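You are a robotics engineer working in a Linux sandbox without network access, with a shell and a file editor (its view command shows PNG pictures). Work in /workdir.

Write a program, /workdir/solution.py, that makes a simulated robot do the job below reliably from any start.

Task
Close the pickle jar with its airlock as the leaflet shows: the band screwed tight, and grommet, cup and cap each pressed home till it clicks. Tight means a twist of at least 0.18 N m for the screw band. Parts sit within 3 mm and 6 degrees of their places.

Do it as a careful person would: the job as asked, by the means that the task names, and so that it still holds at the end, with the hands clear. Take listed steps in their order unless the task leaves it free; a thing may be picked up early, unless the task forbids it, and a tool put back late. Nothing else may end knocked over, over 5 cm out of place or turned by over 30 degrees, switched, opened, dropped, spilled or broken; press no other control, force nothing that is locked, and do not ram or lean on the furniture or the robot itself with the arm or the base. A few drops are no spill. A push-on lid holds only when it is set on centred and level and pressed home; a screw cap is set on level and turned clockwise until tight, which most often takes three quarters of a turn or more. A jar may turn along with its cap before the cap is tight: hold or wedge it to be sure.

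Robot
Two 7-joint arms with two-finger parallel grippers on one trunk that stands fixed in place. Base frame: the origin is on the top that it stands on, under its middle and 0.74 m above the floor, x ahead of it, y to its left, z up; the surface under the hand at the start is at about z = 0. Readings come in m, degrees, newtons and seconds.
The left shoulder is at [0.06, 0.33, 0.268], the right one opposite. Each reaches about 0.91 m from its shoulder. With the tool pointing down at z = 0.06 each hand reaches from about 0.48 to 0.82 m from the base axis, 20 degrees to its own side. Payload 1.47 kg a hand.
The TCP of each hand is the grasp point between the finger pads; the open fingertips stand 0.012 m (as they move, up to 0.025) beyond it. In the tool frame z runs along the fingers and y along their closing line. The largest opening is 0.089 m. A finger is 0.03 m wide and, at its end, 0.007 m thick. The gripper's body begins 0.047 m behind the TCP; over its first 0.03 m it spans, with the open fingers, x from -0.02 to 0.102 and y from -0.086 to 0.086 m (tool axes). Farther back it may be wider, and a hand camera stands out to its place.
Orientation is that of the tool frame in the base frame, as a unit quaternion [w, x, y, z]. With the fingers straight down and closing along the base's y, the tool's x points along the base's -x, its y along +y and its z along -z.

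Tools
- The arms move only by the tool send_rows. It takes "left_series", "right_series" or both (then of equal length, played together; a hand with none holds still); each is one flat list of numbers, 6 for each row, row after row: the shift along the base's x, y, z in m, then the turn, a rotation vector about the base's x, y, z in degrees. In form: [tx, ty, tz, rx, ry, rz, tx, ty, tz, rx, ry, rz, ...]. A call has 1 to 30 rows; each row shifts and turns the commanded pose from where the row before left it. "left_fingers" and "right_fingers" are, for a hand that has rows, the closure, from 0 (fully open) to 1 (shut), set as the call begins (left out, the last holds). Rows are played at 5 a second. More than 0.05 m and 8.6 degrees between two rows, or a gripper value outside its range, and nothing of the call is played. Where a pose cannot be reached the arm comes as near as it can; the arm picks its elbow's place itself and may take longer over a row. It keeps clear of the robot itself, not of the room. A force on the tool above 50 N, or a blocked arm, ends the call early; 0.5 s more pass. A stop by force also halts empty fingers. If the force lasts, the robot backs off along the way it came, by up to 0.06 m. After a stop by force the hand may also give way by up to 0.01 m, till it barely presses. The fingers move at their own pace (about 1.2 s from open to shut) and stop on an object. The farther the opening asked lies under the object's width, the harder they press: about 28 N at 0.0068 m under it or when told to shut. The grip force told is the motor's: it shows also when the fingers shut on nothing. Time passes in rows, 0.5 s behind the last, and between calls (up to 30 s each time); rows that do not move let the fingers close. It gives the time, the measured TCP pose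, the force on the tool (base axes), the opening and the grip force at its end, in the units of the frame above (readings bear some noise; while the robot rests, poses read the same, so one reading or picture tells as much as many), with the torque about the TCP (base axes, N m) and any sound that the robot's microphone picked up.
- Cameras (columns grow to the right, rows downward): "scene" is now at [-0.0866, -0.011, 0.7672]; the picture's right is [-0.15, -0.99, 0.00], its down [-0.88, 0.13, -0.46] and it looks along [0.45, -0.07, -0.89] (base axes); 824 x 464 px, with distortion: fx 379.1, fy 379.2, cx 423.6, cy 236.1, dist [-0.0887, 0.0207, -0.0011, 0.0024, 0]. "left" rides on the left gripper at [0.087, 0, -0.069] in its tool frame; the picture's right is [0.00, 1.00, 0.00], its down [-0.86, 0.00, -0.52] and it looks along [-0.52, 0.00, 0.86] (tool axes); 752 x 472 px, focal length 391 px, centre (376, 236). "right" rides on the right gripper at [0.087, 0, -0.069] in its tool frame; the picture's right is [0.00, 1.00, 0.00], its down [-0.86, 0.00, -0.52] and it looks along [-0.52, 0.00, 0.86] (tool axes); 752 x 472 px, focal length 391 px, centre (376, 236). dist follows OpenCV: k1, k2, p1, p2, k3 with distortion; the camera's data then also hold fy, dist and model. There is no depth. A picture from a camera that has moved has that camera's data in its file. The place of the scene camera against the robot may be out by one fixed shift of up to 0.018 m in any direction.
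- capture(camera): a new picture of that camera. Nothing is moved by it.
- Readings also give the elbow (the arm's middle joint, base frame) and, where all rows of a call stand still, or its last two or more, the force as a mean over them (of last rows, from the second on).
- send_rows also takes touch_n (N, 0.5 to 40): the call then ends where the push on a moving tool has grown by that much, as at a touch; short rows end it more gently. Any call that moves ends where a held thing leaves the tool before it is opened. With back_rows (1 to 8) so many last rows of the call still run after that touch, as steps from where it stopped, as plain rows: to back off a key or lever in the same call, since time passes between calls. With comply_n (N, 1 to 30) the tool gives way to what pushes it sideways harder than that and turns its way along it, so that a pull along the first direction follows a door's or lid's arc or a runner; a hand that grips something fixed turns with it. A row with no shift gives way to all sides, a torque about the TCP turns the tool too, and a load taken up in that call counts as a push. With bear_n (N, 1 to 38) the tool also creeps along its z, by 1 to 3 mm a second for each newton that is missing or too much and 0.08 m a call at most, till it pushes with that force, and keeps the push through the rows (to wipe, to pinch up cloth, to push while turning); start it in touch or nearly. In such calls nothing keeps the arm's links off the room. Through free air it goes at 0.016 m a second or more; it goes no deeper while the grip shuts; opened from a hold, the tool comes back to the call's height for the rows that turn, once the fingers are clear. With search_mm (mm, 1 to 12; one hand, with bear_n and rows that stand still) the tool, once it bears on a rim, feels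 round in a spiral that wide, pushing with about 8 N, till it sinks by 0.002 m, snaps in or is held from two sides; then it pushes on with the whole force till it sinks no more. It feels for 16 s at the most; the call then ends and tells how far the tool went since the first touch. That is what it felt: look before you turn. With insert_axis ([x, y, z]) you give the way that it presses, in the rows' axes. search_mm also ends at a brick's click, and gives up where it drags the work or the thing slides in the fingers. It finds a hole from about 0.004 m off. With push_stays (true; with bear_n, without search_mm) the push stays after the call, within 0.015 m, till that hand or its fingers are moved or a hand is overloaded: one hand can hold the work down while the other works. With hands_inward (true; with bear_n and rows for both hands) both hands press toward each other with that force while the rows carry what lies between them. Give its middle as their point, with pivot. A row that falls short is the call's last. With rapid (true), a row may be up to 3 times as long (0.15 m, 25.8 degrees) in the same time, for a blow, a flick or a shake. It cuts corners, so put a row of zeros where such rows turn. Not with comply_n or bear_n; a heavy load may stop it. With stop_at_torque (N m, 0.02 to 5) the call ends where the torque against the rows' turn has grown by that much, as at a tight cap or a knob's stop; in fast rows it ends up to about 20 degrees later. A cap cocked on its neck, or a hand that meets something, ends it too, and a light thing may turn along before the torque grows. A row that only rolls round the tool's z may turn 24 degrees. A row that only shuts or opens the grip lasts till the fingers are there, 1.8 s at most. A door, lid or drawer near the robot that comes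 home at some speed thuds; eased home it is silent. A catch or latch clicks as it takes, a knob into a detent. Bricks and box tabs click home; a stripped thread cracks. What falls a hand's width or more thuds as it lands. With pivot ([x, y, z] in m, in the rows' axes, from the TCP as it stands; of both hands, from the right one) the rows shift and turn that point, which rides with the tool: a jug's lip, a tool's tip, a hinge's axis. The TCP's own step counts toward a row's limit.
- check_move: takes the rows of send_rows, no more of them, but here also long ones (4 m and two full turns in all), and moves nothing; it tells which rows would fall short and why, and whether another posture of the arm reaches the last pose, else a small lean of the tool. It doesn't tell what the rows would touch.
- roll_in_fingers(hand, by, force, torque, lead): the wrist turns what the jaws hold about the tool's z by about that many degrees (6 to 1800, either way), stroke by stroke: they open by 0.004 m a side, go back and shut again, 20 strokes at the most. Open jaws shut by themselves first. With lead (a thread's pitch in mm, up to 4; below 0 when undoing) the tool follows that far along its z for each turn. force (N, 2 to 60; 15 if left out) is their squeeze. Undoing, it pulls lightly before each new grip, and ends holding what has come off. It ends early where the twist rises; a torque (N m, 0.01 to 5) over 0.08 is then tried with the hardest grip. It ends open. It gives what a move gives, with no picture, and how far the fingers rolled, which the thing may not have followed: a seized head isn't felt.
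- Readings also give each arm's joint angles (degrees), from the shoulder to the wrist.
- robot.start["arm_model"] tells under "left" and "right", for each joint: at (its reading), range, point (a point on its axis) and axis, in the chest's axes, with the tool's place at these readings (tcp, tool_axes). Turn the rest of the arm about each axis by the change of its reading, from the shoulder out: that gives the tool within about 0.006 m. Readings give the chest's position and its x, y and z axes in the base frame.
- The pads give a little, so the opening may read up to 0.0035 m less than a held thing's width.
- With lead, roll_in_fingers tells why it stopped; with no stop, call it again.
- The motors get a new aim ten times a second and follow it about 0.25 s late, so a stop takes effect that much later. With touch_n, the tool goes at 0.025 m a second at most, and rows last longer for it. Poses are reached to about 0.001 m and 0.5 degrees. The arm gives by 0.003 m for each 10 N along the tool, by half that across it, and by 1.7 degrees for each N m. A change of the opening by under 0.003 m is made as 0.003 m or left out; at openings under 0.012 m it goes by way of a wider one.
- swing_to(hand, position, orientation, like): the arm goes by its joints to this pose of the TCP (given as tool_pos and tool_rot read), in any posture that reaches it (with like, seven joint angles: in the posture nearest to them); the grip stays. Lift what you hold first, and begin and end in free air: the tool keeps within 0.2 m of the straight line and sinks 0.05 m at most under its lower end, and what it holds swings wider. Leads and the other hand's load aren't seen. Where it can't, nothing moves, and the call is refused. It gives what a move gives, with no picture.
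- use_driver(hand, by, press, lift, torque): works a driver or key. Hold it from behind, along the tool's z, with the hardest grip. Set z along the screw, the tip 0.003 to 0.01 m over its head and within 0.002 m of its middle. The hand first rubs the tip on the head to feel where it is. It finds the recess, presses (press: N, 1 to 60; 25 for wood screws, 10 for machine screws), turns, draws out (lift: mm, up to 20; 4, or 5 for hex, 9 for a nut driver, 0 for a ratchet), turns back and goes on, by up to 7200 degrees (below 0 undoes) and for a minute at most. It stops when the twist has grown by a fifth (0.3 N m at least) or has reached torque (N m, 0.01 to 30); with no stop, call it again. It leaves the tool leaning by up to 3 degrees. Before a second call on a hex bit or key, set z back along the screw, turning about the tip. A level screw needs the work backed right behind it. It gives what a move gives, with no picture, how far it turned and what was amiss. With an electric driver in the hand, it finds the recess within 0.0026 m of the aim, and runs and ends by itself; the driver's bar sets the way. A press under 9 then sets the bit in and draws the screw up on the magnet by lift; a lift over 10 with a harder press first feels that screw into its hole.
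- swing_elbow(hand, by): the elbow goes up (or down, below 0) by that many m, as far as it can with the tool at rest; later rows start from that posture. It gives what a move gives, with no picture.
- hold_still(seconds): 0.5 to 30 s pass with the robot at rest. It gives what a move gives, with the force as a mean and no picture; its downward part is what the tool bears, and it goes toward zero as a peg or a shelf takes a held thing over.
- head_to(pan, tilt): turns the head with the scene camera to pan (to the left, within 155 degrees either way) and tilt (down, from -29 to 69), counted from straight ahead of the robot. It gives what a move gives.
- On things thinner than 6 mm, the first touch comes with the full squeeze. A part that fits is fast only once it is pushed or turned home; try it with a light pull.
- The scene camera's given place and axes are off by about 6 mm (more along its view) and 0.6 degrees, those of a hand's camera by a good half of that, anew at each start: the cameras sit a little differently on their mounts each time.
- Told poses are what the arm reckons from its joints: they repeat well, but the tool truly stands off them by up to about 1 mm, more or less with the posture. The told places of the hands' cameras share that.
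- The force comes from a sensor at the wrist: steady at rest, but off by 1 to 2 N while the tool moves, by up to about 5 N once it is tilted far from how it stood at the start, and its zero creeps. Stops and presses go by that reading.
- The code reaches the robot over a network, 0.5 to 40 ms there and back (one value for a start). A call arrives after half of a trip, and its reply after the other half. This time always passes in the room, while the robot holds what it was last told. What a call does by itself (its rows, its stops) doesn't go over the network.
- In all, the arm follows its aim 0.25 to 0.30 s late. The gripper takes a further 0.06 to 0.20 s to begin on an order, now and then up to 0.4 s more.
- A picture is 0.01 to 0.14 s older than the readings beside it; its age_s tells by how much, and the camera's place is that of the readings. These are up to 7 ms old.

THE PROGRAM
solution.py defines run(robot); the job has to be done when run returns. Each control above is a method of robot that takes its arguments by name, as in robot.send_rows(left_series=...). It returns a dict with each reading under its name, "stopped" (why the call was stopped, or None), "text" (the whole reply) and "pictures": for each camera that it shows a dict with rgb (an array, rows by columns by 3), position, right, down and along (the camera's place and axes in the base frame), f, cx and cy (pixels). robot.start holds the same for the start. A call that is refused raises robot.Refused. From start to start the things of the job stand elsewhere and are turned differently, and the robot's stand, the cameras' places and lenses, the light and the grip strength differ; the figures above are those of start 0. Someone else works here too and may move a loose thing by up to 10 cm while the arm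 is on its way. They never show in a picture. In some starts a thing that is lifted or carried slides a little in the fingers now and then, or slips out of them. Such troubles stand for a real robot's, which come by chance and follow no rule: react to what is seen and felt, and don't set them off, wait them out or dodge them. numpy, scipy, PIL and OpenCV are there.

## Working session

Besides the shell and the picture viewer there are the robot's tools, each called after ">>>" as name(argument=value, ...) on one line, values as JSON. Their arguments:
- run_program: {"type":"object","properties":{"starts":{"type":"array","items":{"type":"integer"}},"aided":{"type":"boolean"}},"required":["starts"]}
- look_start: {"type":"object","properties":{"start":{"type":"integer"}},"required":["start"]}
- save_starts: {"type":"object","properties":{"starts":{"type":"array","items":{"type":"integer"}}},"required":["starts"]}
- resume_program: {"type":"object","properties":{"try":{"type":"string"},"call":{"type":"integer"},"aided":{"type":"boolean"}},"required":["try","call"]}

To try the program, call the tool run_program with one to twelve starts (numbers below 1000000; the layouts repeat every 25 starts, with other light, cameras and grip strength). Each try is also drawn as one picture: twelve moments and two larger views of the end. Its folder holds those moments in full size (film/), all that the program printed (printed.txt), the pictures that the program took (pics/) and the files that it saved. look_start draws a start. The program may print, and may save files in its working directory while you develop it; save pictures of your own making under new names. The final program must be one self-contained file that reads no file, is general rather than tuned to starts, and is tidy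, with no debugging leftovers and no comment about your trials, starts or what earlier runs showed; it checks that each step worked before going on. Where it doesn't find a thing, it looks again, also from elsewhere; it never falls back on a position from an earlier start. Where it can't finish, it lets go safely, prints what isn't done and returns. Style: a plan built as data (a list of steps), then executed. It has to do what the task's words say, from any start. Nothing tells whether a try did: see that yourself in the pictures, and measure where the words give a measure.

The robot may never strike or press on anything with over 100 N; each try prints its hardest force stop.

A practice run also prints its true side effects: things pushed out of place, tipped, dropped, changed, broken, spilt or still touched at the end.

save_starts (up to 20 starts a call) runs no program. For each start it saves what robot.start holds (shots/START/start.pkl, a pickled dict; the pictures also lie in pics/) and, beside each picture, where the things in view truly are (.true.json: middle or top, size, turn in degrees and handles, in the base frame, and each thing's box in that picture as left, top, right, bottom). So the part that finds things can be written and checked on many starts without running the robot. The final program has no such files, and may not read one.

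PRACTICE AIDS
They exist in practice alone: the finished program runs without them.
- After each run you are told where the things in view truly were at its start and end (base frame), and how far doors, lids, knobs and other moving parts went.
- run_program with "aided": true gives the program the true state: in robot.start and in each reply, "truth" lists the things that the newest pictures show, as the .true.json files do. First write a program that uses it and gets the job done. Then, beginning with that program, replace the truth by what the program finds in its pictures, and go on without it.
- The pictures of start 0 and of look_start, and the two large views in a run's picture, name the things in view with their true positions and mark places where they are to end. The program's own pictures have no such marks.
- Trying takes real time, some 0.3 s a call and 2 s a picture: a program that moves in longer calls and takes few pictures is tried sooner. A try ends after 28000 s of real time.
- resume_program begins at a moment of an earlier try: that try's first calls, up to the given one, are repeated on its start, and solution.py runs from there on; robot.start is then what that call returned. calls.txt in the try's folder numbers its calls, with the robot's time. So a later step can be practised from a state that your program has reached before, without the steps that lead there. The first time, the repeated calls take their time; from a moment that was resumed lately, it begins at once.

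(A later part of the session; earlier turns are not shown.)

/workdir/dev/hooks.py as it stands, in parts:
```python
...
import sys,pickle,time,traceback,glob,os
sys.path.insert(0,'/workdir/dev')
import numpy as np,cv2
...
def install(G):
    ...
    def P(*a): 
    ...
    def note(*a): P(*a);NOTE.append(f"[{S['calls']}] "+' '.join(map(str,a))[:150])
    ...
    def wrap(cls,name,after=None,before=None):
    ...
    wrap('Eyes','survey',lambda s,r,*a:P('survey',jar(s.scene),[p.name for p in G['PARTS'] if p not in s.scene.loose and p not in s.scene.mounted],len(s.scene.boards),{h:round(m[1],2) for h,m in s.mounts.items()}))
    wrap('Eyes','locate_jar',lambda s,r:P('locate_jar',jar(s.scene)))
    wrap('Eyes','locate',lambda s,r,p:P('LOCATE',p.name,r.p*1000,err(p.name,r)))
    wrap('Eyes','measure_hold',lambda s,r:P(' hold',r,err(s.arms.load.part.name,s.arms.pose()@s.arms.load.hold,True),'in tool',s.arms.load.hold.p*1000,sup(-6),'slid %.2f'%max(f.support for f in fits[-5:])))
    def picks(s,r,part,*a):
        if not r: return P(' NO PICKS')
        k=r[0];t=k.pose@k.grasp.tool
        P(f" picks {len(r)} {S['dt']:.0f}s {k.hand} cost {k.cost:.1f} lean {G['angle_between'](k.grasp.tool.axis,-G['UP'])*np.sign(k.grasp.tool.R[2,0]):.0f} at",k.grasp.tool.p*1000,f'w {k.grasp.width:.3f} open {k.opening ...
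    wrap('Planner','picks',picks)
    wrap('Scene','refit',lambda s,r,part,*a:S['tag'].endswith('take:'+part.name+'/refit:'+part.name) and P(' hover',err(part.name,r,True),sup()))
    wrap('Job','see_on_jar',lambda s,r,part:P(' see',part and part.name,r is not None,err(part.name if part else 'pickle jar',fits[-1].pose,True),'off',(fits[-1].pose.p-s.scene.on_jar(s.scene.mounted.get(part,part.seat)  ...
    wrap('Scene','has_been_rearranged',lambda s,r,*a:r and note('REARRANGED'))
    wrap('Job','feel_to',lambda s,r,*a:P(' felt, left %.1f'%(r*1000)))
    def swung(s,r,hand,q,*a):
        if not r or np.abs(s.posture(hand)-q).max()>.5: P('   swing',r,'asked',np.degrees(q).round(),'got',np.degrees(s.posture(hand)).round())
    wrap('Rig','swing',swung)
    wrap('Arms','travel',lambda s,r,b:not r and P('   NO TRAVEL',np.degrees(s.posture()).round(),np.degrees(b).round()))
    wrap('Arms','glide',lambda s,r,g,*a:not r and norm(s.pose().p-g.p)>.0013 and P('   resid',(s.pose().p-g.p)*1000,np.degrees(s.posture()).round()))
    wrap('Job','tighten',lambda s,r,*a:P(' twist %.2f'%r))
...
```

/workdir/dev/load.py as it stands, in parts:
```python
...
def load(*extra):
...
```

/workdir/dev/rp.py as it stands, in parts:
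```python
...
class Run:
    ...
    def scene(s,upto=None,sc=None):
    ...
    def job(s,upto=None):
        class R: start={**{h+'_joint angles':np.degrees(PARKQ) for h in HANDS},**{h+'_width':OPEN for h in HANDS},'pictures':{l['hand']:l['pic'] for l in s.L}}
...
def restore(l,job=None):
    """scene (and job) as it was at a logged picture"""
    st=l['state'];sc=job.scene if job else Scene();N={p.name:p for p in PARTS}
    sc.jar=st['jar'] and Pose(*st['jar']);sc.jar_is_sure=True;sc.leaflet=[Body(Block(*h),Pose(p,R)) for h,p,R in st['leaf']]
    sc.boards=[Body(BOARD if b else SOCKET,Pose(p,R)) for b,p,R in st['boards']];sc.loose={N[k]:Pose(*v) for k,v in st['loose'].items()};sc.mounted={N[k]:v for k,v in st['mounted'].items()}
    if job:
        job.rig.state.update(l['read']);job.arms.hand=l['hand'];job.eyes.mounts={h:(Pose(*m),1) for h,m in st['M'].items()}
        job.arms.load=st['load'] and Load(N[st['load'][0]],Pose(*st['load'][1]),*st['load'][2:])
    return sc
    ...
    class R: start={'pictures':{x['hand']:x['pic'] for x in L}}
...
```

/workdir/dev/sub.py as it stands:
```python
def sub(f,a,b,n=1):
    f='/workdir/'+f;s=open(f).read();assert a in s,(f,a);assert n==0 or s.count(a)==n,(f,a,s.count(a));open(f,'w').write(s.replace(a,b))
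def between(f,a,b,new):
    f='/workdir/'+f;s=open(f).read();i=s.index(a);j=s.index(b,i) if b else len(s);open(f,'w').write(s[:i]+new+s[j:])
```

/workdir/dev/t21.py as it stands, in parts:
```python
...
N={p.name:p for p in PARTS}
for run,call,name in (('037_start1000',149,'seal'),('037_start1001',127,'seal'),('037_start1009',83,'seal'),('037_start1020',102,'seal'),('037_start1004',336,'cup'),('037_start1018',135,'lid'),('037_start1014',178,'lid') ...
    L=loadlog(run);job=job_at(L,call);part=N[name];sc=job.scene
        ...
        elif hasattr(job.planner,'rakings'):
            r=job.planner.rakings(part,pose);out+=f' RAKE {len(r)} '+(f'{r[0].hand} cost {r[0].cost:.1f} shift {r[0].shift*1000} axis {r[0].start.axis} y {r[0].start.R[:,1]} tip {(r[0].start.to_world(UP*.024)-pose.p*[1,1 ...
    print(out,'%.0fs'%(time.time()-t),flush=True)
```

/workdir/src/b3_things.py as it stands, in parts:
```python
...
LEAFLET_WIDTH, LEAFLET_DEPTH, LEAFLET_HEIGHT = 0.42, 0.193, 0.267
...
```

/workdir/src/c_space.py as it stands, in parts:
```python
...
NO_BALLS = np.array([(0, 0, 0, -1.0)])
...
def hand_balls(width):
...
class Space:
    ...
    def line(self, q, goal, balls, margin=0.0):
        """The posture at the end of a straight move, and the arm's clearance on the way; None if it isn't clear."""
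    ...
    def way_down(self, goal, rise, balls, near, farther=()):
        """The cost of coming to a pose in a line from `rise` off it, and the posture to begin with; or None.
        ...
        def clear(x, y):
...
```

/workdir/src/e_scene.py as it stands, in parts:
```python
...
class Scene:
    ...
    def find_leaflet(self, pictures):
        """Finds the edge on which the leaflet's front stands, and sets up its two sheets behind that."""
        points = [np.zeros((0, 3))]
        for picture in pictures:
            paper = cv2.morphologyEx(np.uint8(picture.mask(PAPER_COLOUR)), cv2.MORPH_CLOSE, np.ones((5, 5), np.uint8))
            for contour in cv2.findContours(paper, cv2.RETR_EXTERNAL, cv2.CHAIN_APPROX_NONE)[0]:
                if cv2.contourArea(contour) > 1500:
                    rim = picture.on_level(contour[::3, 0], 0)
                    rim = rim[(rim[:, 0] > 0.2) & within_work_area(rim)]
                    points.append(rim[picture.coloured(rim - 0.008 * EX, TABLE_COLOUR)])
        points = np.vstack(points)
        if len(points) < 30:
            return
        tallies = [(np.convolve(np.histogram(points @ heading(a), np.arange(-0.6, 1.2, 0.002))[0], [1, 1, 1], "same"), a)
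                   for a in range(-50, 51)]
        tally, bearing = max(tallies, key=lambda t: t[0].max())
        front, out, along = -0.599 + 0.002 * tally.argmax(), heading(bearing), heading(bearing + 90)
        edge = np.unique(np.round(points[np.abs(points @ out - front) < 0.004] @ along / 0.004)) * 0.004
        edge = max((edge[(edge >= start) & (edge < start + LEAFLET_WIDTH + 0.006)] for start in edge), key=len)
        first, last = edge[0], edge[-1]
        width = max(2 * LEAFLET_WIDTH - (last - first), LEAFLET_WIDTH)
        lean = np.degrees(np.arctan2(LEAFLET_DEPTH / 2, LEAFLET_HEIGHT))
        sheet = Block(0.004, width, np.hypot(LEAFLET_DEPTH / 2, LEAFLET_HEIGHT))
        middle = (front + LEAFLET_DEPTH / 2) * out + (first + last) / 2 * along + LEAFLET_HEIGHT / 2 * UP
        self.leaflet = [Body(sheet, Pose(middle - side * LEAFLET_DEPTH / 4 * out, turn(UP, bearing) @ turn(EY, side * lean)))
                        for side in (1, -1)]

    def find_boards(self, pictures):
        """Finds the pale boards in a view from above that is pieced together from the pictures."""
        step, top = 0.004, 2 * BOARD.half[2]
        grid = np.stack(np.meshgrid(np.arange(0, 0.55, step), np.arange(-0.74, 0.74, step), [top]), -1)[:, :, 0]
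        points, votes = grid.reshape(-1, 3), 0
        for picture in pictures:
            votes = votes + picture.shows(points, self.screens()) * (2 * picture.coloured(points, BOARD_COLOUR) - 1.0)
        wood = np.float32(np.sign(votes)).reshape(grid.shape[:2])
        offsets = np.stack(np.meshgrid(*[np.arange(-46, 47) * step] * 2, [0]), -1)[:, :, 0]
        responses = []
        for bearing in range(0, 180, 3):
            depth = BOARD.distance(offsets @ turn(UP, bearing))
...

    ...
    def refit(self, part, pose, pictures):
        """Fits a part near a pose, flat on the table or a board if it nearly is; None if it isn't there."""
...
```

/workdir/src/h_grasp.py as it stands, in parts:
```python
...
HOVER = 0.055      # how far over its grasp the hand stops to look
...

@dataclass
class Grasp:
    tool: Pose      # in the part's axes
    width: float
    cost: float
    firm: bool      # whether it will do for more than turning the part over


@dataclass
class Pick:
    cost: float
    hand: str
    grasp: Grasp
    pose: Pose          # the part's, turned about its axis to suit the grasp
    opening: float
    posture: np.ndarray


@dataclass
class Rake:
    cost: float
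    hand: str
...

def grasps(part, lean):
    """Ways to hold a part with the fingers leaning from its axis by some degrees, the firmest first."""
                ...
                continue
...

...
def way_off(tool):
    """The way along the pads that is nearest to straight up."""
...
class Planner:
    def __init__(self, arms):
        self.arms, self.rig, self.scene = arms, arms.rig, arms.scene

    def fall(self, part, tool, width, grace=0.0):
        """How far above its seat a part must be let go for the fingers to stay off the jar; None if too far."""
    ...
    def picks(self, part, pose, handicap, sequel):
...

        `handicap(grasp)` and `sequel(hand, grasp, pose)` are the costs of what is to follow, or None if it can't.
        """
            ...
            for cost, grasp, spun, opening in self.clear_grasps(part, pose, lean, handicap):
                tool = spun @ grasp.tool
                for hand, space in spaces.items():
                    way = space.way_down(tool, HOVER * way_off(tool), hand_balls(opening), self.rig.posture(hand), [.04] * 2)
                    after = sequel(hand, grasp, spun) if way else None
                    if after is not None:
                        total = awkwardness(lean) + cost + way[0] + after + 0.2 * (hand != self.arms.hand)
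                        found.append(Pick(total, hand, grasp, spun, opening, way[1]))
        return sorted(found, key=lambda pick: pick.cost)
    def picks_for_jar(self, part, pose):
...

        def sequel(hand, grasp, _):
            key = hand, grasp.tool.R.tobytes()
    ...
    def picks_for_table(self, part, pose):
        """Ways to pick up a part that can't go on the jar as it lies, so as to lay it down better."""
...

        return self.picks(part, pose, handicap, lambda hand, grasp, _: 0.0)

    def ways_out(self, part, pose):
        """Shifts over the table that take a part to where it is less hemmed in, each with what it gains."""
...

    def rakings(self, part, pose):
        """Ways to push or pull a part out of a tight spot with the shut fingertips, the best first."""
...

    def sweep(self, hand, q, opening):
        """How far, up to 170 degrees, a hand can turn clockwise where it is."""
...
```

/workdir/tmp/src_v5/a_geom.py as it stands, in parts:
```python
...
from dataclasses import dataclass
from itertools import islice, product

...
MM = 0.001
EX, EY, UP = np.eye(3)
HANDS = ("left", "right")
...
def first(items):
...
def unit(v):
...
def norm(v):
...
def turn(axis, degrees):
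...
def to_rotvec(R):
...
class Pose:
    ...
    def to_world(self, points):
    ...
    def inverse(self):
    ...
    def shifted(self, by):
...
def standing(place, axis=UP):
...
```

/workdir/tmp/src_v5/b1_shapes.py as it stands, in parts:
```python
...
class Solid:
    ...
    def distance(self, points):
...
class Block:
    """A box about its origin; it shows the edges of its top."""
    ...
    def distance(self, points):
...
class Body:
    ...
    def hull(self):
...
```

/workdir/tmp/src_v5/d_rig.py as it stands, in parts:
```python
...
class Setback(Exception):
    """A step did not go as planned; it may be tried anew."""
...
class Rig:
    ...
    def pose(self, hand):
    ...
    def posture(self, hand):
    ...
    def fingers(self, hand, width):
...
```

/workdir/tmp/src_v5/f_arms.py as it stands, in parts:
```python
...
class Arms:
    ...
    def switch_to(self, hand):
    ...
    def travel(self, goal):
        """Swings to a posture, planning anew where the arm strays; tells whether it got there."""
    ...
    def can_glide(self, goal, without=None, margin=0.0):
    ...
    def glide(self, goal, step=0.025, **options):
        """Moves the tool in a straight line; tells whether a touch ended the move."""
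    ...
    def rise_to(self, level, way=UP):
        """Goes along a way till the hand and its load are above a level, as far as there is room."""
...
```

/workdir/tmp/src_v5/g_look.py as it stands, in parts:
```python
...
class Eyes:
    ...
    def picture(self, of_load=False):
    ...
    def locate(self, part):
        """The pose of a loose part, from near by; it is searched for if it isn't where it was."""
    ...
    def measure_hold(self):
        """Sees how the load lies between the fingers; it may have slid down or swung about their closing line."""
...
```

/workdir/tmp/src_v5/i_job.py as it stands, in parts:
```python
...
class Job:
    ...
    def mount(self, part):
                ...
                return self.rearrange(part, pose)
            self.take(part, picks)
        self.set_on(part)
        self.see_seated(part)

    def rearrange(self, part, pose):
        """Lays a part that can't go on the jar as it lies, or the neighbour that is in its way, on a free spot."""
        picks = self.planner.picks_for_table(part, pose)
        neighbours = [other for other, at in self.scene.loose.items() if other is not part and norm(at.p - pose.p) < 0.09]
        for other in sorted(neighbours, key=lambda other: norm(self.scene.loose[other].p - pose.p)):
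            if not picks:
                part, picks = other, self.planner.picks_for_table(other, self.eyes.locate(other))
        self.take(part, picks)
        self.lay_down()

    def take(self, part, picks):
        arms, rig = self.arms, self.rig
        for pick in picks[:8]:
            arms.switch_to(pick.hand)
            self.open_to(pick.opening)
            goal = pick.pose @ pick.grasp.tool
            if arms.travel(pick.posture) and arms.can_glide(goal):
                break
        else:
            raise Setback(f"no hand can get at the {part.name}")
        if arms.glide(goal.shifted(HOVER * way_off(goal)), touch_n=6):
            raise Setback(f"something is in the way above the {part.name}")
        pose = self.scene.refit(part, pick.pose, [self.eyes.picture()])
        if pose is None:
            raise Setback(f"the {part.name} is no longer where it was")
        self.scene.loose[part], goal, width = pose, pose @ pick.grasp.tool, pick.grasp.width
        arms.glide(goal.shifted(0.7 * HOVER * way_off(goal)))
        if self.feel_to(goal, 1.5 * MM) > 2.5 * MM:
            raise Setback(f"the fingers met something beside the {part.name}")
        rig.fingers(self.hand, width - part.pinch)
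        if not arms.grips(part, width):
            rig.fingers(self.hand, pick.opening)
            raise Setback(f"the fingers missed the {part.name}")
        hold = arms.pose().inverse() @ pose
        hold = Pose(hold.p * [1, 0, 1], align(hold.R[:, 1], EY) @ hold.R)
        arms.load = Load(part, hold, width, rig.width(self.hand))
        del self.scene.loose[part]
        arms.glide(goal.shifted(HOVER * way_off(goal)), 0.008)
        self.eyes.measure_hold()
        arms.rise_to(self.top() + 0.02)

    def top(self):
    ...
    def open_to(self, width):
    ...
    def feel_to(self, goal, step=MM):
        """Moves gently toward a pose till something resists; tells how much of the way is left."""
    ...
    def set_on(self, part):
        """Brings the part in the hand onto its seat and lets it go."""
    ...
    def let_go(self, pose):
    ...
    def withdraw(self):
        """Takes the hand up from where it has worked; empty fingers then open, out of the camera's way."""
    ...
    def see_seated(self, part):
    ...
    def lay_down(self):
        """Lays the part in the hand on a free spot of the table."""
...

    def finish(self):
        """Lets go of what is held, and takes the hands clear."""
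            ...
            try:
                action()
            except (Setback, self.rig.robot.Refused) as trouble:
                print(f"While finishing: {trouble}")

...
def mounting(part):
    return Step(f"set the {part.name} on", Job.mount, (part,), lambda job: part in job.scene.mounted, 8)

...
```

```bash
cd /workdir; cat > tmp/e1.py <<'E'
import sys;sys.path.insert(0,'/workdir/dev')
from sub import *
f='src/h_grasp.py'
between(f,'    def rakings(self','    def sweep(self','''    def fingertip_places(self, part, pose, shift, turns):
        """Costs, places and turns of the tool from which its shut fingertips would take a part along a shift."""
        body, space, balls = Body(part.shape, pose), self.arms.space(without=part), hand_balls(0)
        points, tips = balls[:, :3] @ turns.transpose(0, 2, 1), balls[:, 2] > 0
        heights = points[:, tips, 2] - balls[tips, 3]
        lowest = np.exp((heights.min(1, keepdims=True) - heights) / MM)[..., None]
        toes = (points[:, tips] * lowest).sum(1) / lowest.sum(1) * [1, 1, 0] + heights.min(1)[:, None] * UP
        bottom, top = np.percentile(body.hull()[:, 2], (0, 100))
        room = [space.gap(pose.p * [1, 1, 0] + top * UP + off * unit(shift) + points - toes[:, None], balls[:, 3]) for off in (-.03, .01)]
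        for k in np.flatnonzero(np.max(room, 0) > 0)[:200]:
            tools = (pose.p * [1, 1, 0] - toes[k] + np.outer(np.arange(-0.056, 0.03, 0.002), unit(shift))
                     + np.linspace(bottom + 3 * MM, top - 3 * MM, 4)[:, None, None] * UP)
            gaps = (body.distance(tools[:, :, None] + points[k, tips]) - balls[tips, 3]).min(-1) - 1.6 * MM
            for i, j in np.argwhere((gaps[:, :-4] > 0) & (gaps[:, 1:-3] <= 0) & (gaps[:, 4:] < -2.5 * MM)):
                squareness = (gaps[i, j] - gaps[i, j + 2]) / 0.004
                yield 2 * turns[k, 2, 2] - 3 * squareness + 0.3 * i, Pose(tools[i, j], turns[k])

    def rakings(self, part, pose):
        """Ways to push or pull a part out of a tight spot with the shut fingertips, the best first."""
        space, balls, options, found = self.arms.space(without=part), hand_balls(0), [], []
        turns = Rotation.from_quat(self.arms.rng.normal(size=(14000, 4))).as_matrix()
        for gain, shift in self.ways_out(part, pose)[:6]:
            for cost, start in self.fingertip_places(part, pose, shift, turns[turns[:, 2, 2] < -0.42]):
                gaps = space.gap(start.to_world(balls[:, :3]) + np.outer((0, .25, .5, 1), shift)[:, None], balls[:, 3])
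                options += [(cost - 8 * gain * share + 300 * max(0, 0.006 - gap), start, share * shift)
                            for share, gap in ((1, gaps.min()), (0.5, gaps[:3].min())) if gap > 2 * MM]
        options.sort(key=first)
        for (cost, start, shift), hand in product(options[:40] + options[40::max(1, len(options) // 160)], HANDS):
            space = self.arms.space(hand, part)
            way = space.way_down(start, HOVER * unit(UP - start.axis), balls, self.rig.posture(hand), [.04] * 2)
            down = way and space.line(way[1], start, NO_BALLS)
            if down and space.line(down[0], start.shifted(shift), balls):
                found.append(Rake(cost + way[0], hand, start, shift, way[1]))
                if len(found) == 12:
                    break
        return sorted(found, key=lambda rake: rake.cost)

''')
between('src/e_scene.py','        sheet = Block(0.004','    def find_boards','''        sheet = Block(0.012, width, np.hypot(LEAFLET_DEPTH / 2, LEAFLET_HEIGHT))
        middle = (front + LEAFLET_DEPTH / 2) * out + (first + last) / 2 * along + LEAFLET_HEIGHT / 2 * UP
        self.leaflet = [Body(sheet, Pose(middle - side * LEAFLET_DEPTH / 4 * out, turn(UP, bearing) @ turn(EY, side * lean))
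                             @ standing(side * 4 * MM * EX)) for side in (1, -1)]

''')
sub('dev/rp.py',"sc.jar=st['jar'] and Pose(*st['jar']);sc.jar_is_sure=True;sc.leaflet=[Body(Block(*h),Pose(p,R)) for h,p,R in st['leaf']]","sc.jar=st['jar'] and Pose(*st['jar']);sc.jar_is_sure=True;sc.leaflet=[Body(Block(.012,*h[1:]),Pose(p,R)@standing(s*(.012-h[0])/2*EX)) for (h,p,R),s in zip(st['leaf'],(1,-1))]")
E
python3 tmp/e1.py; cd dev; sed -i 's/\[:int(sys.argv\[1\])\]/[int(sys.argv[1]):int(sys.argv[2])]/' t21.py; OMP_NUM_THREADS=1 python3 t21.py 3 7
```

```text
037_start1020 seal [ 360.  -204.2    3.9] 180 1s RAKE 12 right cost -3.7 shift [ 0. 80.  0.] axis [-0.1 -0.7 -0.7] y [-0.9  0.4 -0.3] tip [-3.9  1.3 15.8] 11s
037_start1004 cup [ 174.9 -333.7   18.8] 90 7s RAKE 12 right cost -6.1 shift [ -0. -80.   0.] axis [-0.6 -0.  -0.8] y [ 0.1 -1.  -0.1] tip [-11.9  49.4  23.9] 22s
037_start1018 lid [ 68.1 -49.2   8.9] 0 JAR left cost 5.2 lean -30 at [-4.5  0.  28.5] g1.1 open 0.044 q [ 70.  17.  12. 119.   8.  72.  19.] 1s
037_start1014 lid [ 319.9 -162.4    8.9] 0 1s RAKE 12 right cost -3.2 shift [ 0. 80.  0.] axis [-0.2 -0.8 -0.5] y [-0.8  0.4 -0.4] tip [-4.9 -5.4 29.4] 11s
```

```bash
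cd /workdir; cat > tmp/e1.py <<'E'
import sys;sys.path.insert(0,'/workdir/dev')
from sub import *
f='src/h_grasp.py'
between(f,'@dataclass\nclass Pick:','def grasps','''@dataclass
class Way:
    """How a hand comes to a loose part."""
    cost: float
    hand: str
    opening: float
    posture: np.ndarray   # to begin with
    goal: Pose            # the tool's


@dataclass
class Pick(Way):
    grasp: Grasp


@dataclass
class Rake(Way):
    shift: np.ndarray


''')
sub(f,'''        self.arms, self.rig, self.scene = arms, arms.rig, arms.scene
''','''        self.arms, self.rig, self.scene = arms, arms.rig, arms.scene
        self.tried = []   # where the tool has been sent to pick something up
''')
sub(f,'''                tool = spun @ grasp.tool
                for hand''','''                tool = spun @ grasp.tool
                cost += 1.5 * sum(norm(old.p - tool.p) < 0.01 and norm(to_rotvec(old.R.T @ tool.R)) < 0.6 for old in self.tried)
                for hand''')
sub(f,'Pick(total, hand, grasp, spun, opening, way[1])','Pick(total, hand, opening, way[1], tool, grasp)')
sub(f,'sequel(hand, grasp, spun) if way','sequel(hand, grasp) if way')
sub(f,'`sequel(hand, grasp, pose)`','`sequel(hand, grasp)`')
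sub(f,'def sequel(hand, grasp, _):','def sequel(hand, grasp):')
sub(f,'lambda hand, grasp, _: 0.0','lambda hand, grasp: 0.0')
between(f,'''            space = self.arms.space(hand, part)
            way = space.way_down(start''','''                if len(found) == 12''','''            space = self.arms.space(hand)
            way = space.way_down(start, HOVER * unit(UP - start.axis), balls, self.rig.posture(hand), [.04] * 2)
            down = way and space.line(way[1], start, balls)
            if down and self.arms.space(hand, part).line(down[0], start.shifted(shift), balls):
                found.append(Rake(cost + way[0], hand, 0.0, way[1], start, shift))
''')
sub(f,'''    def ways_out(self''','''    def in_the_way(self, part, pose):
        """The loose parts without which a part could be picked up, the nearest first."""
        loose = self.scene.loose
        for other in sorted(loose, key=lambda other: norm(loose[other].p - pose.p)):
            if other is not part and norm(loose[other].p - pose.p) < 0.09:
                there = loose.pop(other)
                helps = self.picks_for_table(part, pose)
                loose[other] = there
                if helps:
                    yield other

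    def ways_out(self''')
f='src/i_job.py'
between(f,'            self.take(part, picks)\n        self.set_on','''        self.scene.loose[part], goal, width''','''            self.take(part, picks)
            self.arms.rise_to(self.top() + 0.02)
        self.set_on(part)
        self.see_seated(part)

    def rearrange(self, part, pose):
        """Lays a part anew that can't go on the jar as it lies; else its neighbour; else rakes it into the open."""
        for other in chain([part], self.planner.in_the_way(part, pose)):
            picks = self.planner.picks_for_table(other, pose if other is part else self.eyes.locate(other))
            if picks:
                self.take(other, picks)
                return self.lay_down()
        rake = self.approach(part, self.planner.rakings(part, pose))
        way = unit(UP - rake.goal.axis)
        self.arms.glide(rake.goal.shifted(0.6 * HOVER * way), touch_n=6)
        self.feel_to(rake.goal, 1.5 * MM)
        start = self.arms.pose()
        if norm(start.p - rake.goal.p) < 0.01:
            self.arms.glide(start.shifted(rake.shift), 3 * MM, touch_n=10)
        self.scene.loose[part] = pose.shifted(self.arms.pose().p - start.p)
        self.arms.rise_to(0.06, way)
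        self.withdraw()

    def approach(self, part, ways):
        """Takes a hand to the beginning of the first way to a part that it can follow."""
        for way in ways[:8]:
            self.arms.switch_to(way.hand)
            self.open_to(way.opening)
            if self.arms.travel(way.posture) and self.arms.can_glide(way.goal):
                return way
        raise Setback(f"no hand can get at the {part.name}")

    def take(self, part, picks):
        arms, rig, pick = self.arms, self.rig, self.approach(part, picks)
        self.planner.tried.append(pick.goal)
        if arms.glide(pick.goal.shifted(HOVER * way_off(pick.goal)), touch_n=6):
            raise Setback(f"something is in the way above the {part.name}")
        pose = self.scene.refit(part, pick.goal @ pick.grasp.tool.inverse(), [self.eyes.picture()])
        if pose is None:
            raise Setback(f"the {part.name} is no longer where it was")
''')
sub(f,'''        self.eyes.measure_hold()
        arms.rise_to(self.top() + 0.02)
''','''        self.eyes.measure_hold()
''')
between(f,'    def finish(self):','''            try:
                action()''','''    def set_down_here(self):
        """Lowers the part in the hand as far as there is room, and opens the fingers."""
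        arms = self.arms
        goals = [arms.pose().shifted(-depth * UP) for depth in np.arange(0.3, -0.001, -0.005)]
        self.feel_to(next((goal for goal in goals if arms.can_glide(goal, margin=2 * MM)), arms.pose()), 3 * MM)
        self.let_go(arms.pose() @ arms.load.hold)

    def finish(self):
        """Lets go of what is held, and takes the hands clear."""
        for action in (self.lay_down, self.set_down_here, self.withdraw, self.arms.park):
''')
sub(f,'''            try:
                action()
''','''            try:
                if self.arms.load or action not in (self.lay_down, self.set_down_here):
                    action()
''')
sub(f,'lambda job: part in job.scene.mounted, 8)','lambda job: part in job.scene.mounted, 14)')
sub('src/a_geom.py','import islice, product','import chain, islice, product')
sub('dev/hooks.py','k=r[0];t=k.pose@k.grasp.tool','k=r[0]')
sub('dev/hooks.py',"    wrap('Planner','picks',picks)","    wrap('Planner','picks',picks)\n    wrap('Planner','rakings',lambda s,r,*a:note('RAKE',len(r),*(r and (r[0].hand,r[0].shift*1000,r[0].goal.axis))))\n    wrap('Job','let_go',lambda s,r,p:'lay_down' in S['tag'] and P(' laid',p.p*1000,'tilt %.0f'%p.tilt))")
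sub('dev/t21.py','r[0].start','r[0].goal',0)
E
python3 tmp/e1.py; sed -n '/def take/,/def top/p' src/i_job.py; cd dev;  OMP_NUM_THREADS=1 python3 t21.py 3 7
```

```text
    def take(self, part, picks):
        arms, rig, pick = self.arms, self.rig, self.approach(part, picks)
        self.planner.tried.append(pick.goal)
        if arms.glide(pick.goal.shifted(HOVER * way_off(pick.goal)), touch_n=6):
            raise Setback(f"something is in the way above the {part.name}")
        pose = self.scene.refit(part, pick.goal @ pick.grasp.tool.inverse(), [self.eyes.picture()])
        if pose is None:
            raise Setback(f"the {part.name} is no longer where it was")
        self.scene.loose[part], goal, width = pose, pose @ pick.grasp.tool, pick.grasp.width
        arms.glide(goal.shifted(0.7 * HOVER * way_off(goal)))
        if self.feel_to(goal, 1.5 * MM) > 2.5 * MM:
            raise Setback(f"the fingers met something beside the {part.name}")
        rig.fingers(self.hand, width - part.pinch)
        if not arms.grips(part, width):
            rig.fingers(self.hand, pick.opening)
            raise Setback(f"the fingers missed the {part.name}")
        hold = arms.pose().inverse() @ pose
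        hold = Pose(hold.p * [1, 0, 1], align(hold.R[:, 1], EY) @ hold.R)
        arms.load = Load(part, hold, width, rig.width(self.hand))
        del self.scene.loose[part]
        arms.glide(goal.shifted(HOVER * way_off(goal)), 0.008)
        self.eyes.measure_hold()

    def top(self):
037_start1020 seal [ 360.  -204.2    3.9] 180 1s RAKE 12 right cost -3.7 shift [ 0. 80.  0.] axis [-0.1 -0.7 -0.7] y [-0.9  0.4 -0.3] tip [-3.9  1.3 15.8] 11s
037_start1004 cup [ 174.9 -333.7   18.8] 90 7s RAKE 12 right cost -6.1 shift [ -0. -80.   0.] axis [-0.6 -0.  -0.8] y [ 0.1 -1.  -0.1] tip [-11.9  49.4  23.9] 22s
037_start1018 lid [ 68.1 -49.2   8.9] 0 JAR left cost 5.2 lean -30 at [-4.5  0.  28.5] g1.1 open 0.044 q [ 70.  17.  12. 119.   8.  72.  19.] 1s
037_start1014 lid [ 319.9 -162.4    8.9] 0 1s RAKE 12 right cost -3.2 shift [ 0. 80.  0.] axis [-0.2 -0.8 -0.5] y [-0.8  0.4 -0.4] tip [-4.9 -5.4 29.4] 11s
```

```bash
cd /workdir; cat > tmp/e1.py <<'E'
import sys;sys.path.insert(0,'/workdir/dev')
from sub import *
sub('src/h_grasp.py','if other is not part and norm(loose[other].p - pose.p) < 0.09:','if other is not part and other in loose and norm(loose[other].p - pose.p) < 0.09:')
E
python3 tmp/e1.py; cp dev/solution_drop.py solution.py
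```

```text
(no output)
```

>>> run_program(starts=[1000,1001,1004,1007,1009,1014,1018,1020,1022,1006,1015,1021], aided=true)

```text
start 1000: the program ran to its end; ended at 1093 s after 618 calls; force stops 0; side effects: none; picture: runs/038_start1000/film.png
truly, at the start (base frame, m): pickle jar middle [0.244, -0.091, 0.07], turned -93.0 degrees; pickle guard middle [0.195, 0.051, 0.021], turned -165.0 degrees; rubber seal middle [0.224, 0.114, 0.014], turned -84.0 degrees; airlock lid middle [0.216, 0.193, 0.019], turned -84.0 degrees; screw band middle [0.208, 0.275, 0.019], turned -84.0 degrees; rubber grommet middle [0.175, -0.224, 0.019], turned -173.0 degrees; airlock cup middle [0.263, -0.328, 0.019], turned -28.0 degrees; airlock leaflet middle [0.494, -0.074, 0.133], turned -104.0 degrees; lid board middle [0.22, 0.153, 0.005], turned -84.0 degrees
truly, at the end (base frame, m): pickle jar middle [0.151, -0.07, 0.07], turned -95.0 degrees; airlock lid middle [0.15, -0.07, 0.148], turned -92.0 degrees; floating bell middle [0.151, -0.071, 0.194], turned -3.0 degrees; screw band middle [0.151, -0.07, 0.139], turned 68.0 degrees; airlock cup middle [0.15, -0.07, 0.18], turned -15.0 degrees; vented cap middle [0.15, -0.07, 0.211], turned 88.0 degrees
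[124] set the seal on: the fingers missed the seal
[617] The jar is closed with its airlock.

start 1001: the program ran to its end; ended at 1511 s after 671 calls; force stops 0; side effects: none; picture: runs/038_start1001/film.png
truly, at the start (base frame, m): pickle jar middle [0.169, 0.104, 0.07], turned 92.0 degrees; pickle guard middle [0.2, 0.262, 0.021], turned 148.0 degrees; rubber seal middle [0.212, 0.354, 0.014], turned -93.0 degrees; airlock lid middle [0.216, 0.434, 0.019], turned -93.0 degrees; floating bell middle [0.182, -0.19, 0.026], turned -90.0 degrees; screw band middle [0.22, 0.516, 0.019], turned -93.0 degrees; rubber grommet middle [0.212, -0.037, 0.019], turned 170.0 degrees; airlock cup middle [0.291, -0.064, 0.019], turned 170.0 degrees; vented cap middle [0.195, -0.32, 0.015], turned 122.0 degrees; airlock leaflet middle [0.515, 0.138, 0.133], turned -78.0 degrees; airlock board middle [0.182, -0.155, 0.012], turned -90.0 degrees; lid board middle [0.214, 0.394, 0.005], turned -93.0 degrees
truly, at the end (base frame, m): pickle jar middle [0.168, 0.104, 0.07], turned 91.0 degrees; airlock lid middle [0.169, 0.104, 0.148], turned 41.0 degrees; floating bell middle [0.169, 0.103, 0.194], turned -61.0 degrees; screw band middle [0.168, 0.104, 0.139], turned -121.0 degrees; airlock cup middle [0.169, 0.104, 0.18], turned 74.0 degrees; vented cap middle [0.065, -0.029, 0.022], turned -39.0 degrees
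[655] set the cap on: no hand can get at the cap
[662] RAKE 0
[662] set the cap on: no hand can get at the cap
[668] Not done: set the cap on; press the cap home; look the airlock over

start 1004: the program ran to its end; ended at 1957 s after 1015 calls; force stops 11, the hardest at 71 N; side effects: none; picture: runs/038_start1004/film.png
truly, at the start (base frame, m): pickle jar middle [0.272, -0.146, 0.07], turned 172.0 degrees; pickle guard middle [0.193, -0.02, 0.019], turned 72.0 degrees; rubber seal middle [0.278, 0.016, 0.014], turned 94.0 degrees; airlock lid middle [0.247, 0.16, 0.019], turned -93.0 degrees; floating bell middle [0.232, -0.44, 0.026], turned -90.0 degrees; screw band middle [0.251, 0.242, 0.019], turned -93.0 degrees; rubber grommet middle [0.342, -0.321, 0.009], turned 173.0 degrees; airlock cup middle [0.311, -0.407, 0.019], turned -122.0 degrees; vented cap middle [0.3, -0.557, 0.007], turned 113.0 degrees; airlock leaflet middle [0.547, -0.079, 0.133], turned -89.0 degrees; airlock board middle [0.232, -0.405, 0.012], turned -90.0 degrees; lid board middle [0.245, 0.12, 0.005], turned -93.0 degrees
truly, at the end (base frame, m): pickle jar middle [0.234, -0.176, 0.07], turned 167.0 degrees; airlock lid middle [0.233, -0.176, 0.148], turned -137.0 degrees; floating bell middle [0.234, -0.174, 0.194], turned 143.0 degrees; screw band middle [0.234, -0.176, 0.139], turned 54.0 degrees; rubber grommet middle [0.233, -0.176, 0.158], turned -168.0 degrees; airlock cup middle [0.233, -0.176, 0.18], turned 154.0 degrees; vented cap middle [0.372, -0.077, 0.007], turned -39.0 degrees
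truly, parts that move: vacuum jar lid turns from 0 (shut) to 100 (open) degrees: 0 at the start, 0 to 0 on the way, 0 at the end
[923] set the cap on: the right arm was stopped on its way: stopped (right hand): the force on the tool passed its limit at 50 N (th
[925] set the cap on: the right arm was stopped on its way: stopped (right hand): the force on the tool passed its limit at 50 N (th
[965] set the cap on: the seat of the cap is not where it was
[977] Not done: set the cap on; press the cap home; look the airlock over

start 1007: the program ran to its end; ended at 858 s after 388 calls; force stops 0; side effects: none; picture: runs/038_start1007/film.png
truly, at the start (base frame, m): pickle jar middle [0.205, -0.142, 0.07], turned -92.0 degrees; pickle guard middle [0.214, -0.015, 0.021], turned 0.0 degrees; rubber seal middle [0.198, 0.068, 0.014], turned -98.0 degrees; airlock lid middle [0.21, 0.147, 0.019], turned -98.0 degrees; floating bell middle [0.182, -0.44, 0.026], turned -90.0 degrees; screw band middle [0.221, 0.228, 0.019], turned -98.0 degrees; rubber grommet middle [0.266, -0.404, 0.009], turned 166.0 degrees; airlock cup middle [0.255, -0.345, 0.019], turned -78.0 degrees; vented cap middle [0.222, -0.561, 0.013], turned -61.0 degrees; airlock leaflet middle [0.49, -0.051, 0.133], turned -95.0 degrees; lid board middle [0.204, 0.107, 0.005], turned -98.0 degrees
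truly, at the end (base frame, m): pickle jar middle [0.205, -0.142, 0.07], turned -92.0 degrees; pickle guard middle [0.205, -0.143, 0.127], turned -17.0 degrees; rubber seal middle [0.342, 0.228, 0.004], turned -3.0 degrees; airlock lid middle [0.21, 0.147, 0.019], turned -98.0 degrees; screw band middle [0.221, 0.228, 0.019], turned -98.0 degrees; rubber grommet middle [0.266, -0.404, 0.009], turned 166.0 degrees; airlock cup middle [0.255, -0.345, 0.019], turned -78.0 degrees; vented cap middle [0.222, -0.561, 0.013], turned -61.0 degrees
[198] set the seal on: the right arm was stopped on its way: stopped (right hand): the arm was blocked (arm near the robot's body); 
[200] While backing off: the right hand fell short: None
[269] set the seal on: the fingers missed the seal
[388] Not done: set the seal on; set the lid on; set the band on; screw the band tight; set the grommet on; press the grommet home; set the cup on; press th

start 1009: the program ran to its end; ended at 1420 s after 756 calls; force stops 0; side effects: none; picture: runs/038_start1009/film.png
truly, at the start (base frame, m): pickle jar middle [0.233, -0.171, 0.07], turned -90.0 degrees; pickle guard middle [0.253, -0.021, 0.021], turned 57.0 degrees; rubber seal middle [0.254, 0.076, 0.014], turned -84.0 degrees; airlock lid middle [0.245, 0.156, 0.019], turned -84.0 degrees; screw band middle [0.236, 0.237, 0.019], turned -84.0 degrees; rubber grommet middle [0.34, -0.276, 0.009], turned 19.0 degrees; airlock cup middle [0.297, -0.329, 0.022], turned -5.0 degrees; airlock leaflet middle [0.521, -0.178, 0.133], turned -99.0 degrees; airlock board middle [0.228, -0.403, 0.012], turned -90.0 degrees; lid board middle [0.249, 0.116, 0.005], turned -84.0 degrees
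truly, at the end (base frame, m): pickle jar middle [0.234, -0.171, 0.07], turned -90.0 degrees; airlock lid middle [0.234, -0.17, 0.148], turned -82.0 degrees; floating bell middle [0.235, -0.17, 0.194], turned -2.0 degrees; screw band middle [0.234, -0.171, 0.139], turned 45.0 degrees; rubber grommet middle [0.234, -0.17, 0.158], turned 68.0 degrees; airlock cup middle [0.234, -0.17, 0.18], turned -77.0 degrees; vented cap middle [0.234, -0.17, 0.211], turned 65.0 degrees
truly, parts that move: vacuum pump knob slides from 0 (shut) to 30 (open) mm: -0 at the start, -0 to -0 on the way, -0 at the end; vacuum jar lid turns from 0 (shut) to 100 (open) degrees: 0 at the start, 0 to 0 on the way, 0 at the end
[106] set the guard on: the left arm finds no way to its rest
[138] RAKE 6 left [ 56.6 -56.6   0. ] [ 0.8 -0.  -0.6]
[601] set the bell on: the fingers missed the bell
[736] The jar is closed with its airlock.

start 1014: the program ran to its end; ended at 1405 s after 736 calls; force stops 0; side effects: none; picture: runs/038_start1014/film.png
truly, at the start (base frame, m): pickle jar middle [0.238, -0.165, 0.07], turned 89.0 degrees; pickle guard middle [0.146, -0.04, 0.017], turned 147.0 degrees; rubber seal middle [0.194, 0.077, 0.014], turned -88.0 degrees; airlock lid middle [0.192, 0.157, 0.019], turned -88.0 degrees; screw band middle [0.189, 0.239, 0.019], turned -88.0 degrees; rubber grommet middle [0.301, -0.312, 0.01], turned -42.0 degrees; airlock cup middle [0.281, -0.341, 0.019], turned -22.0 degrees; airlock leaflet middle [0.473, -0.061, 0.133], turned -105.0 degrees; airlock board middle [0.182, -0.405, 0.012], turned -90.0 degrees; lid board middle [0.193, 0.117, 0.005], turned -88.0 degrees
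truly, at the end (base frame, m): pickle jar middle [0.239, -0.164, 0.07], turned 89.0 degrees; airlock lid middle [0.24, -0.164, 0.148], turned 159.0 degrees; screw band middle [0.239, -0.164, 0.139], turned 57.0 degrees; rubber grommet middle [0.24, -0.164, 0.158], turned -160.0 degrees; airlock cup middle [0.24, -0.164, 0.18], turned -137.0 degrees; vented cap middle [0.24, -0.164, 0.211], turned -6.0 degrees
truly, parts that move: vacuum jar lid turns from 0 (shut) to 100 (open) degrees: 0 at the start, 0 to 0 on the way, 0 at the end
[513] set the grommet on: the grommet has slid in the fingers
[524] set the grommet on: the grommet can't go on the jar as it is held
[613] set the cup on: the cup is not seen on its seat
[734] The jar is closed with its airlock.

start 1018: the program ran to its end; ended at 1955 s after 836 calls; force stops 0; side effects: none; picture: runs/038_start1018/film.png
truly, at the start (base frame, m): pickle jar middle [0.243, -0.153, 0.07], turned -81.0 degrees; pickle guard middle [0.227, -0.047, 0.021], turned 15.0 degrees; rubber seal middle [0.248, 0.064, 0.014], turned -89.0 degrees; airlock lid middle [0.247, 0.144, 0.019], turned -89.0 degrees; floating bell middle [0.17, -0.338, 0.01], turned -85.0 degrees; screw band middle [0.246, 0.226, 0.019], turned -89.0 degrees; rubber grommet middle [0.226, -0.341, 0.019], turned 101.0 degrees; airlock cup middle [0.312, -0.339, 0.019], turned -174.0 degrees; vented cap middle [0.24, -0.56, 0.017], turned 139.0 degrees; airlock leaflet middle [0.516, -0.035, 0.133], turned -92.0 degrees; lid board middle [0.247, 0.104, 0.005], turned -89.0 degrees; airlock board middle [0.232, -0.405, 0.012], turned -90.0 degrees
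truly, at the end (base frame, m): pickle jar middle [0.243, -0.153, 0.07], turned -81.0 degrees; airlock lid middle [0.243, -0.154, 0.148], turned -113.0 degrees; floating bell middle [0.17, -0.338, 0.01], turned -85.0 degrees; screw band middle [0.243, -0.153, 0.139], turned 55.0 degrees; rubber grommet middle [0.243, -0.154, 0.158], turned -103.0 degrees; airlock cup middle [0.243, -0.154, 0.18], turned 78.0 degrees; vented cap middle [0.24, -0.56, 0.017], turned 139.0 degrees
[805] set the bell on: the right hand fell short: None
[815] set the bell on: the right hand fell short: None
[825] set the bell on: the right hand fell short: None
[830] Not done: set the bell on; set the cap on; press the cap home; look the airlock over

start 1020: the program ran to its end; ended at 2526 s after 1301 calls; force stops 0; side effects: pj cup on the floor; picture: runs/038_start1020/film.png
truly, at the start (base frame, m): pickle jar middle [0.276, -0.212, 0.07], turned -98.0 degrees; pickle guard middle [0.207, -0.086, 0.021], turned -133.0 degrees; rubber seal middle [0.281, -0.042, 0.014], turned 180.0 degrees; airlock lid middle [0.239, 0.094, 0.019], turned -89.0 degrees; floating bell middle [0.232, -0.49, 0.026], turned -90.0 degrees; screw band middle [0.237, 0.176, 0.019], turned -89.0 degrees; rubber grommet middle [0.267, -0.338, 0.019], turned -91.0 degrees; airlock cup middle [0.316, -0.394, 0.019], turned 123.0 degrees; vented cap middle [0.265, -0.616, 0.013], turned -176.0 degrees; airlock leaflet middle [0.494, -0.102, 0.133], turned -91.0 degrees; lid board middle [0.24, 0.054, 0.005], turned -89.0 degrees; airlock board middle [0.232, -0.455, 0.012], turned -90.0 degrees
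truly, at the end (base frame, m): pickle jar middle [0.276, -0.212, 0.07], turned -98.0 degrees; airlock lid middle [0.276, -0.213, 0.148], turned -128.0 degrees; screw band middle [0.276, -0.212, 0.139], turned 62.0 degrees; rubber grommet middle [0.276, -0.213, 0.158], turned -60.0 degrees; airlock cup middle [0.019, -0.174, -0.721], turned -169.0 degrees; vented cap middle [0.265, -0.616, 0.013], turned -176.0 degrees; lid board middle [0.24, 0.054, 0.005], turned -89.0 degrees; airlock leaflet middle [0.494, -0.102, 0.133], turned -91.0 degrees
[975] set the cup on: the cup is not to be seen
[1079] set the cup on: the cup is not to be seen
[1192] set the cup on: the cup is not to be seen
28, in g
    if S['calls']>S['limit']: raise RuntimeError('call limit')
                              ^^^^^^^^^^^^^^^^^^^^^^^^^^^^^^^^
RuntimeError: call limit

start 1022: the program ran to its end; ended at 1038 s after 554 calls; force stops 0; side effects: none; picture: runs/038_start1022/film.png
truly, at the start (base frame, m): pickle jar middle [0.333, -0.143, 0.07], turned 85.0 degrees; pickle guard middle [0.275, -0.034, 0.021], turned -65.0 degrees; rubber seal middle [0.253, 0.057, 0.014], turned -87.0 degrees; airlock lid middle [0.249, 0.136, 0.019], turned -87.0 degrees; floating bell middle [0.237, -0.431, 0.026], turned -91.0 degrees; screw band middle [0.244, 0.218, 0.019], turned -87.0 degrees; rubber grommet middle [0.314, -0.371, 0.009], turned 1.0 degrees; airlock cup middle [0.244, -0.267, 0.029], turned -46.0 degrees; vented cap middle [0.236, -0.506, 0.017], turned -91.0 degrees; airlock leaflet middle [0.554, -0.183, 0.133], turned -85.0 degrees; lid board middle [0.251, 0.097, 0.005], turned -87.0 degrees; airlock board middle [0.238, -0.396, 0.012],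 turned -91.0 degrees
truly, at the end (base frame, m): pickle jar middle [0.333, -0.143, 0.07], turned 85.0 degrees; pickle guard middle [0.333, -0.143, 0.127], turned 162.0 degrees; rubber seal middle [0.334, -0.143, 0.139], turned 148.0 degrees; airlock lid middle [0.333, -0.142, 0.148], turned -121.0 degrees; screw band middle [0.333, -0.143, 0.139], turned 38.0 degrees; airlock cup middle [0.333, -0.142, 0.18], turned -22.0 degrees; vented cap middle [0.333, -0.142, 0.211], turned -7.0 degrees
[52] RAKE 0
[52] set the guard on: no hand can get at the guard
[102] set the guard on: the right arm has no room for a straight move
[554] The jar is closed with its airlock.

start 1006: the program ran to its end; ended at 1275 s after 644 calls; force stops 0; side effects: none; picture: runs/038_start1006/film.png
truly, at the start (base frame, m): pickle jar middle [0.286, -0.143, 0.07], turned 177.0 degrees; pickle guard middle [0.243, -0.04, 0.021], turned -108.0 degrees; rubber seal middle [0.246, 0.064, 0.014], turned -88.0 degrees; airlock lid middle [0.243, 0.144, 0.019], turned -88.0 degrees; floating bell middle [0.214, -0.22, 0.01], turned -7.0 degrees; screw band middle [0.241, 0.226, 0.019], turned -88.0 degrees; rubber grommet middle [0.345, -0.287, 0.009], turned -25.0 degrees; airlock cup middle [0.23, -0.309, 0.029], turned 138.0 degrees; airlock leaflet middle [0.533, -0.165, 0.133], turned -90.0 degrees; airlock board middle [0.24, -0.401, 0.012], turned -89.0 degrees; lid board middle [0.244, 0.104, 0.005], turned -88.0 degrees
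truly, at the end (base frame, m): pickle jar middle [0.286, -0.143, 0.07], turned 176.0 degrees; airlock lid middle [0.286, -0.143, 0.148], turned -116.0 degrees; floating bell middle [0.286, -0.143, 0.194], turned 140.0 degrees; screw band middle [0.286, -0.143, 0.139], turned 15.0 degrees; rubber grommet middle [0.286, -0.143, 0.158], turned -26.0 degrees; airlock cup middle [0.286, -0.143, 0.18], turned -29.0 degrees; vented cap middle [0.286, -0.143, 0.211], turned 105.0 degrees
truly, parts that move: vacuum pump knob slides from 0 (shut) to 30 (open) mm: -0 at the start, -0 to -0 on the way, -0 at the end; vacuum jar lid turns from 0 (shut) to 100 (open) degrees: 0 at the start, 0 to 0 on the way, 0 at the end
[71] REARRANGED
[293] RAKE 12 right [ 40.  -69.3   0. ] [-0.3  0.6 -0.8]
[322] RAKE 12 right [ 40.  -69.3   0. ] [-0.1  0.7 -0.7]
[644] The jar is closed with its airlock.

start 1015: the program ran to its end; ended at 545 s after 169 calls; force stops 0; side effects: none; picture: runs/038_start1015/film.png
truly, at the start (base frame, m): pickle jar middle [0.193, 0.102, 0.07], turned -88.0 degrees; pickle guard middle [0.217, 0.213, 0.021], turned 111.0 degrees; rubber seal middle [0.182, 0.315, 0.014], turned -90.0 degrees; airlock lid middle [0.182, 0.395, 0.019], turned -90.0 degrees; floating bell middle [0.235, -0.174, 0.01], turned -93.0 degrees; rubber grommet middle [0.255, -0.092, 0.009], turned -69.0 degrees; airlock cup middle [0.27, -0.136, 0.019], turned 86.0 degrees; vented cap middle [0.251, -0.283, 0.007], turned 132.0 degrees; airlock leaflet middle [0.511, 0.095, 0.133], turned -73.0 degrees; airlock board middle [0.174, -0.142, 0.012], turned -91.0 degrees
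truly, at the end (base frame, m): pickle jar middle [0.193, 0.102, 0.07], turned -88.0 degrees; pickle guard middle [0.192, 0.101, 0.127], turned 20.0 degrees; rubber seal middle [0.182, 0.315, 0.014], turned -90.0 degrees; airlock lid middle [0.182, 0.395, 0.019], turned -90.0 degrees; floating bell middle [0.235, -0.174, 0.01], turned -93.0 degrees; screw band middle [0.182, 0.477, 0.019], turned -90.0 degrees; rubber grommet middle [0.255, -0.092, 0.009], turned -69.0 degrees; airlock cup middle [0.27, -0.136, 0.019], turned 86.0 degrees; vented cap middle [0.251, -0.283, 0.007], turned 132.0 degrees
[157] set the guard on: no hand can get at the guard
[163] RAKE 0
[163] set the guard on: no hand can get at the guard
[169] Not done: set the guard on; set the seal on; set the lid on; set the band on; screw the band tight; set the grommet on; press the grommet home; set th

start 1021: the program ran to its end; ended at 1269 s after 643 calls; force stops 0; side effects: none; picture: runs/038_start1021/film.png
truly, at the start (base frame, m): pickle jar middle [0.277, -0.112, 0.07], turned 85.0 degrees; pickle guard middle [0.251, -0.013, 0.018], turned 169.0 degrees; rubber seal middle [0.243, 0.115, 0.014], turned -90.0 degrees; airlock lid middle [0.243, 0.195, 0.019], turned -90.0 degrees; floating bell middle [0.167, -0.187, 0.01], turned 58.0 degrees; screw band middle [0.243, 0.277, 0.019], turned -90.0 degrees; rubber grommet middle [0.237, -0.281, 0.019], turned 113.0 degrees; airlock cup middle [0.284, -0.35, 0.019], turned 178.0 degrees; airlock leaflet middle [0.527, -0.094, 0.133], turned -98.0 degrees; airlock board middle [0.225, -0.352, 0.012], turned -90.0 degrees; lid board middle [0.243, 0.155, 0.005], turned -90.0 degrees
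truly, at the end (base frame, m): pickle jar middle [0.277, -0.112, 0.07], turned 85.0 degrees; airlock lid middle [0.278, -0.112, 0.148], turned -126.0 degrees; floating bell middle [0.277, -0.111, 0.194], turned -122.0 degrees; screw band middle [0.277, -0.112, 0.139], turned 64.0 degrees; airlock cup middle [0.278, -0.112, 0.18], turned -21.0 degrees; vented cap middle [0.278, -0.112, 0.211], turned 133.0 degrees
truly, parts that move: vacuum pump knob slides from 0 (shut) to 30 (open) mm: -0 at the start, -0 to -0 on the way, -0 at the end; vacuum jar lid turns from 0 (shut) to 100 (open) degrees: 0 at the start, 0 to 0 on the way, 0 at the end
[441] RAKE 12 left [-40.   69.3   0. ] [-0.  -0.1 -1. ]
[641] The jar is closed with its airlock.
```

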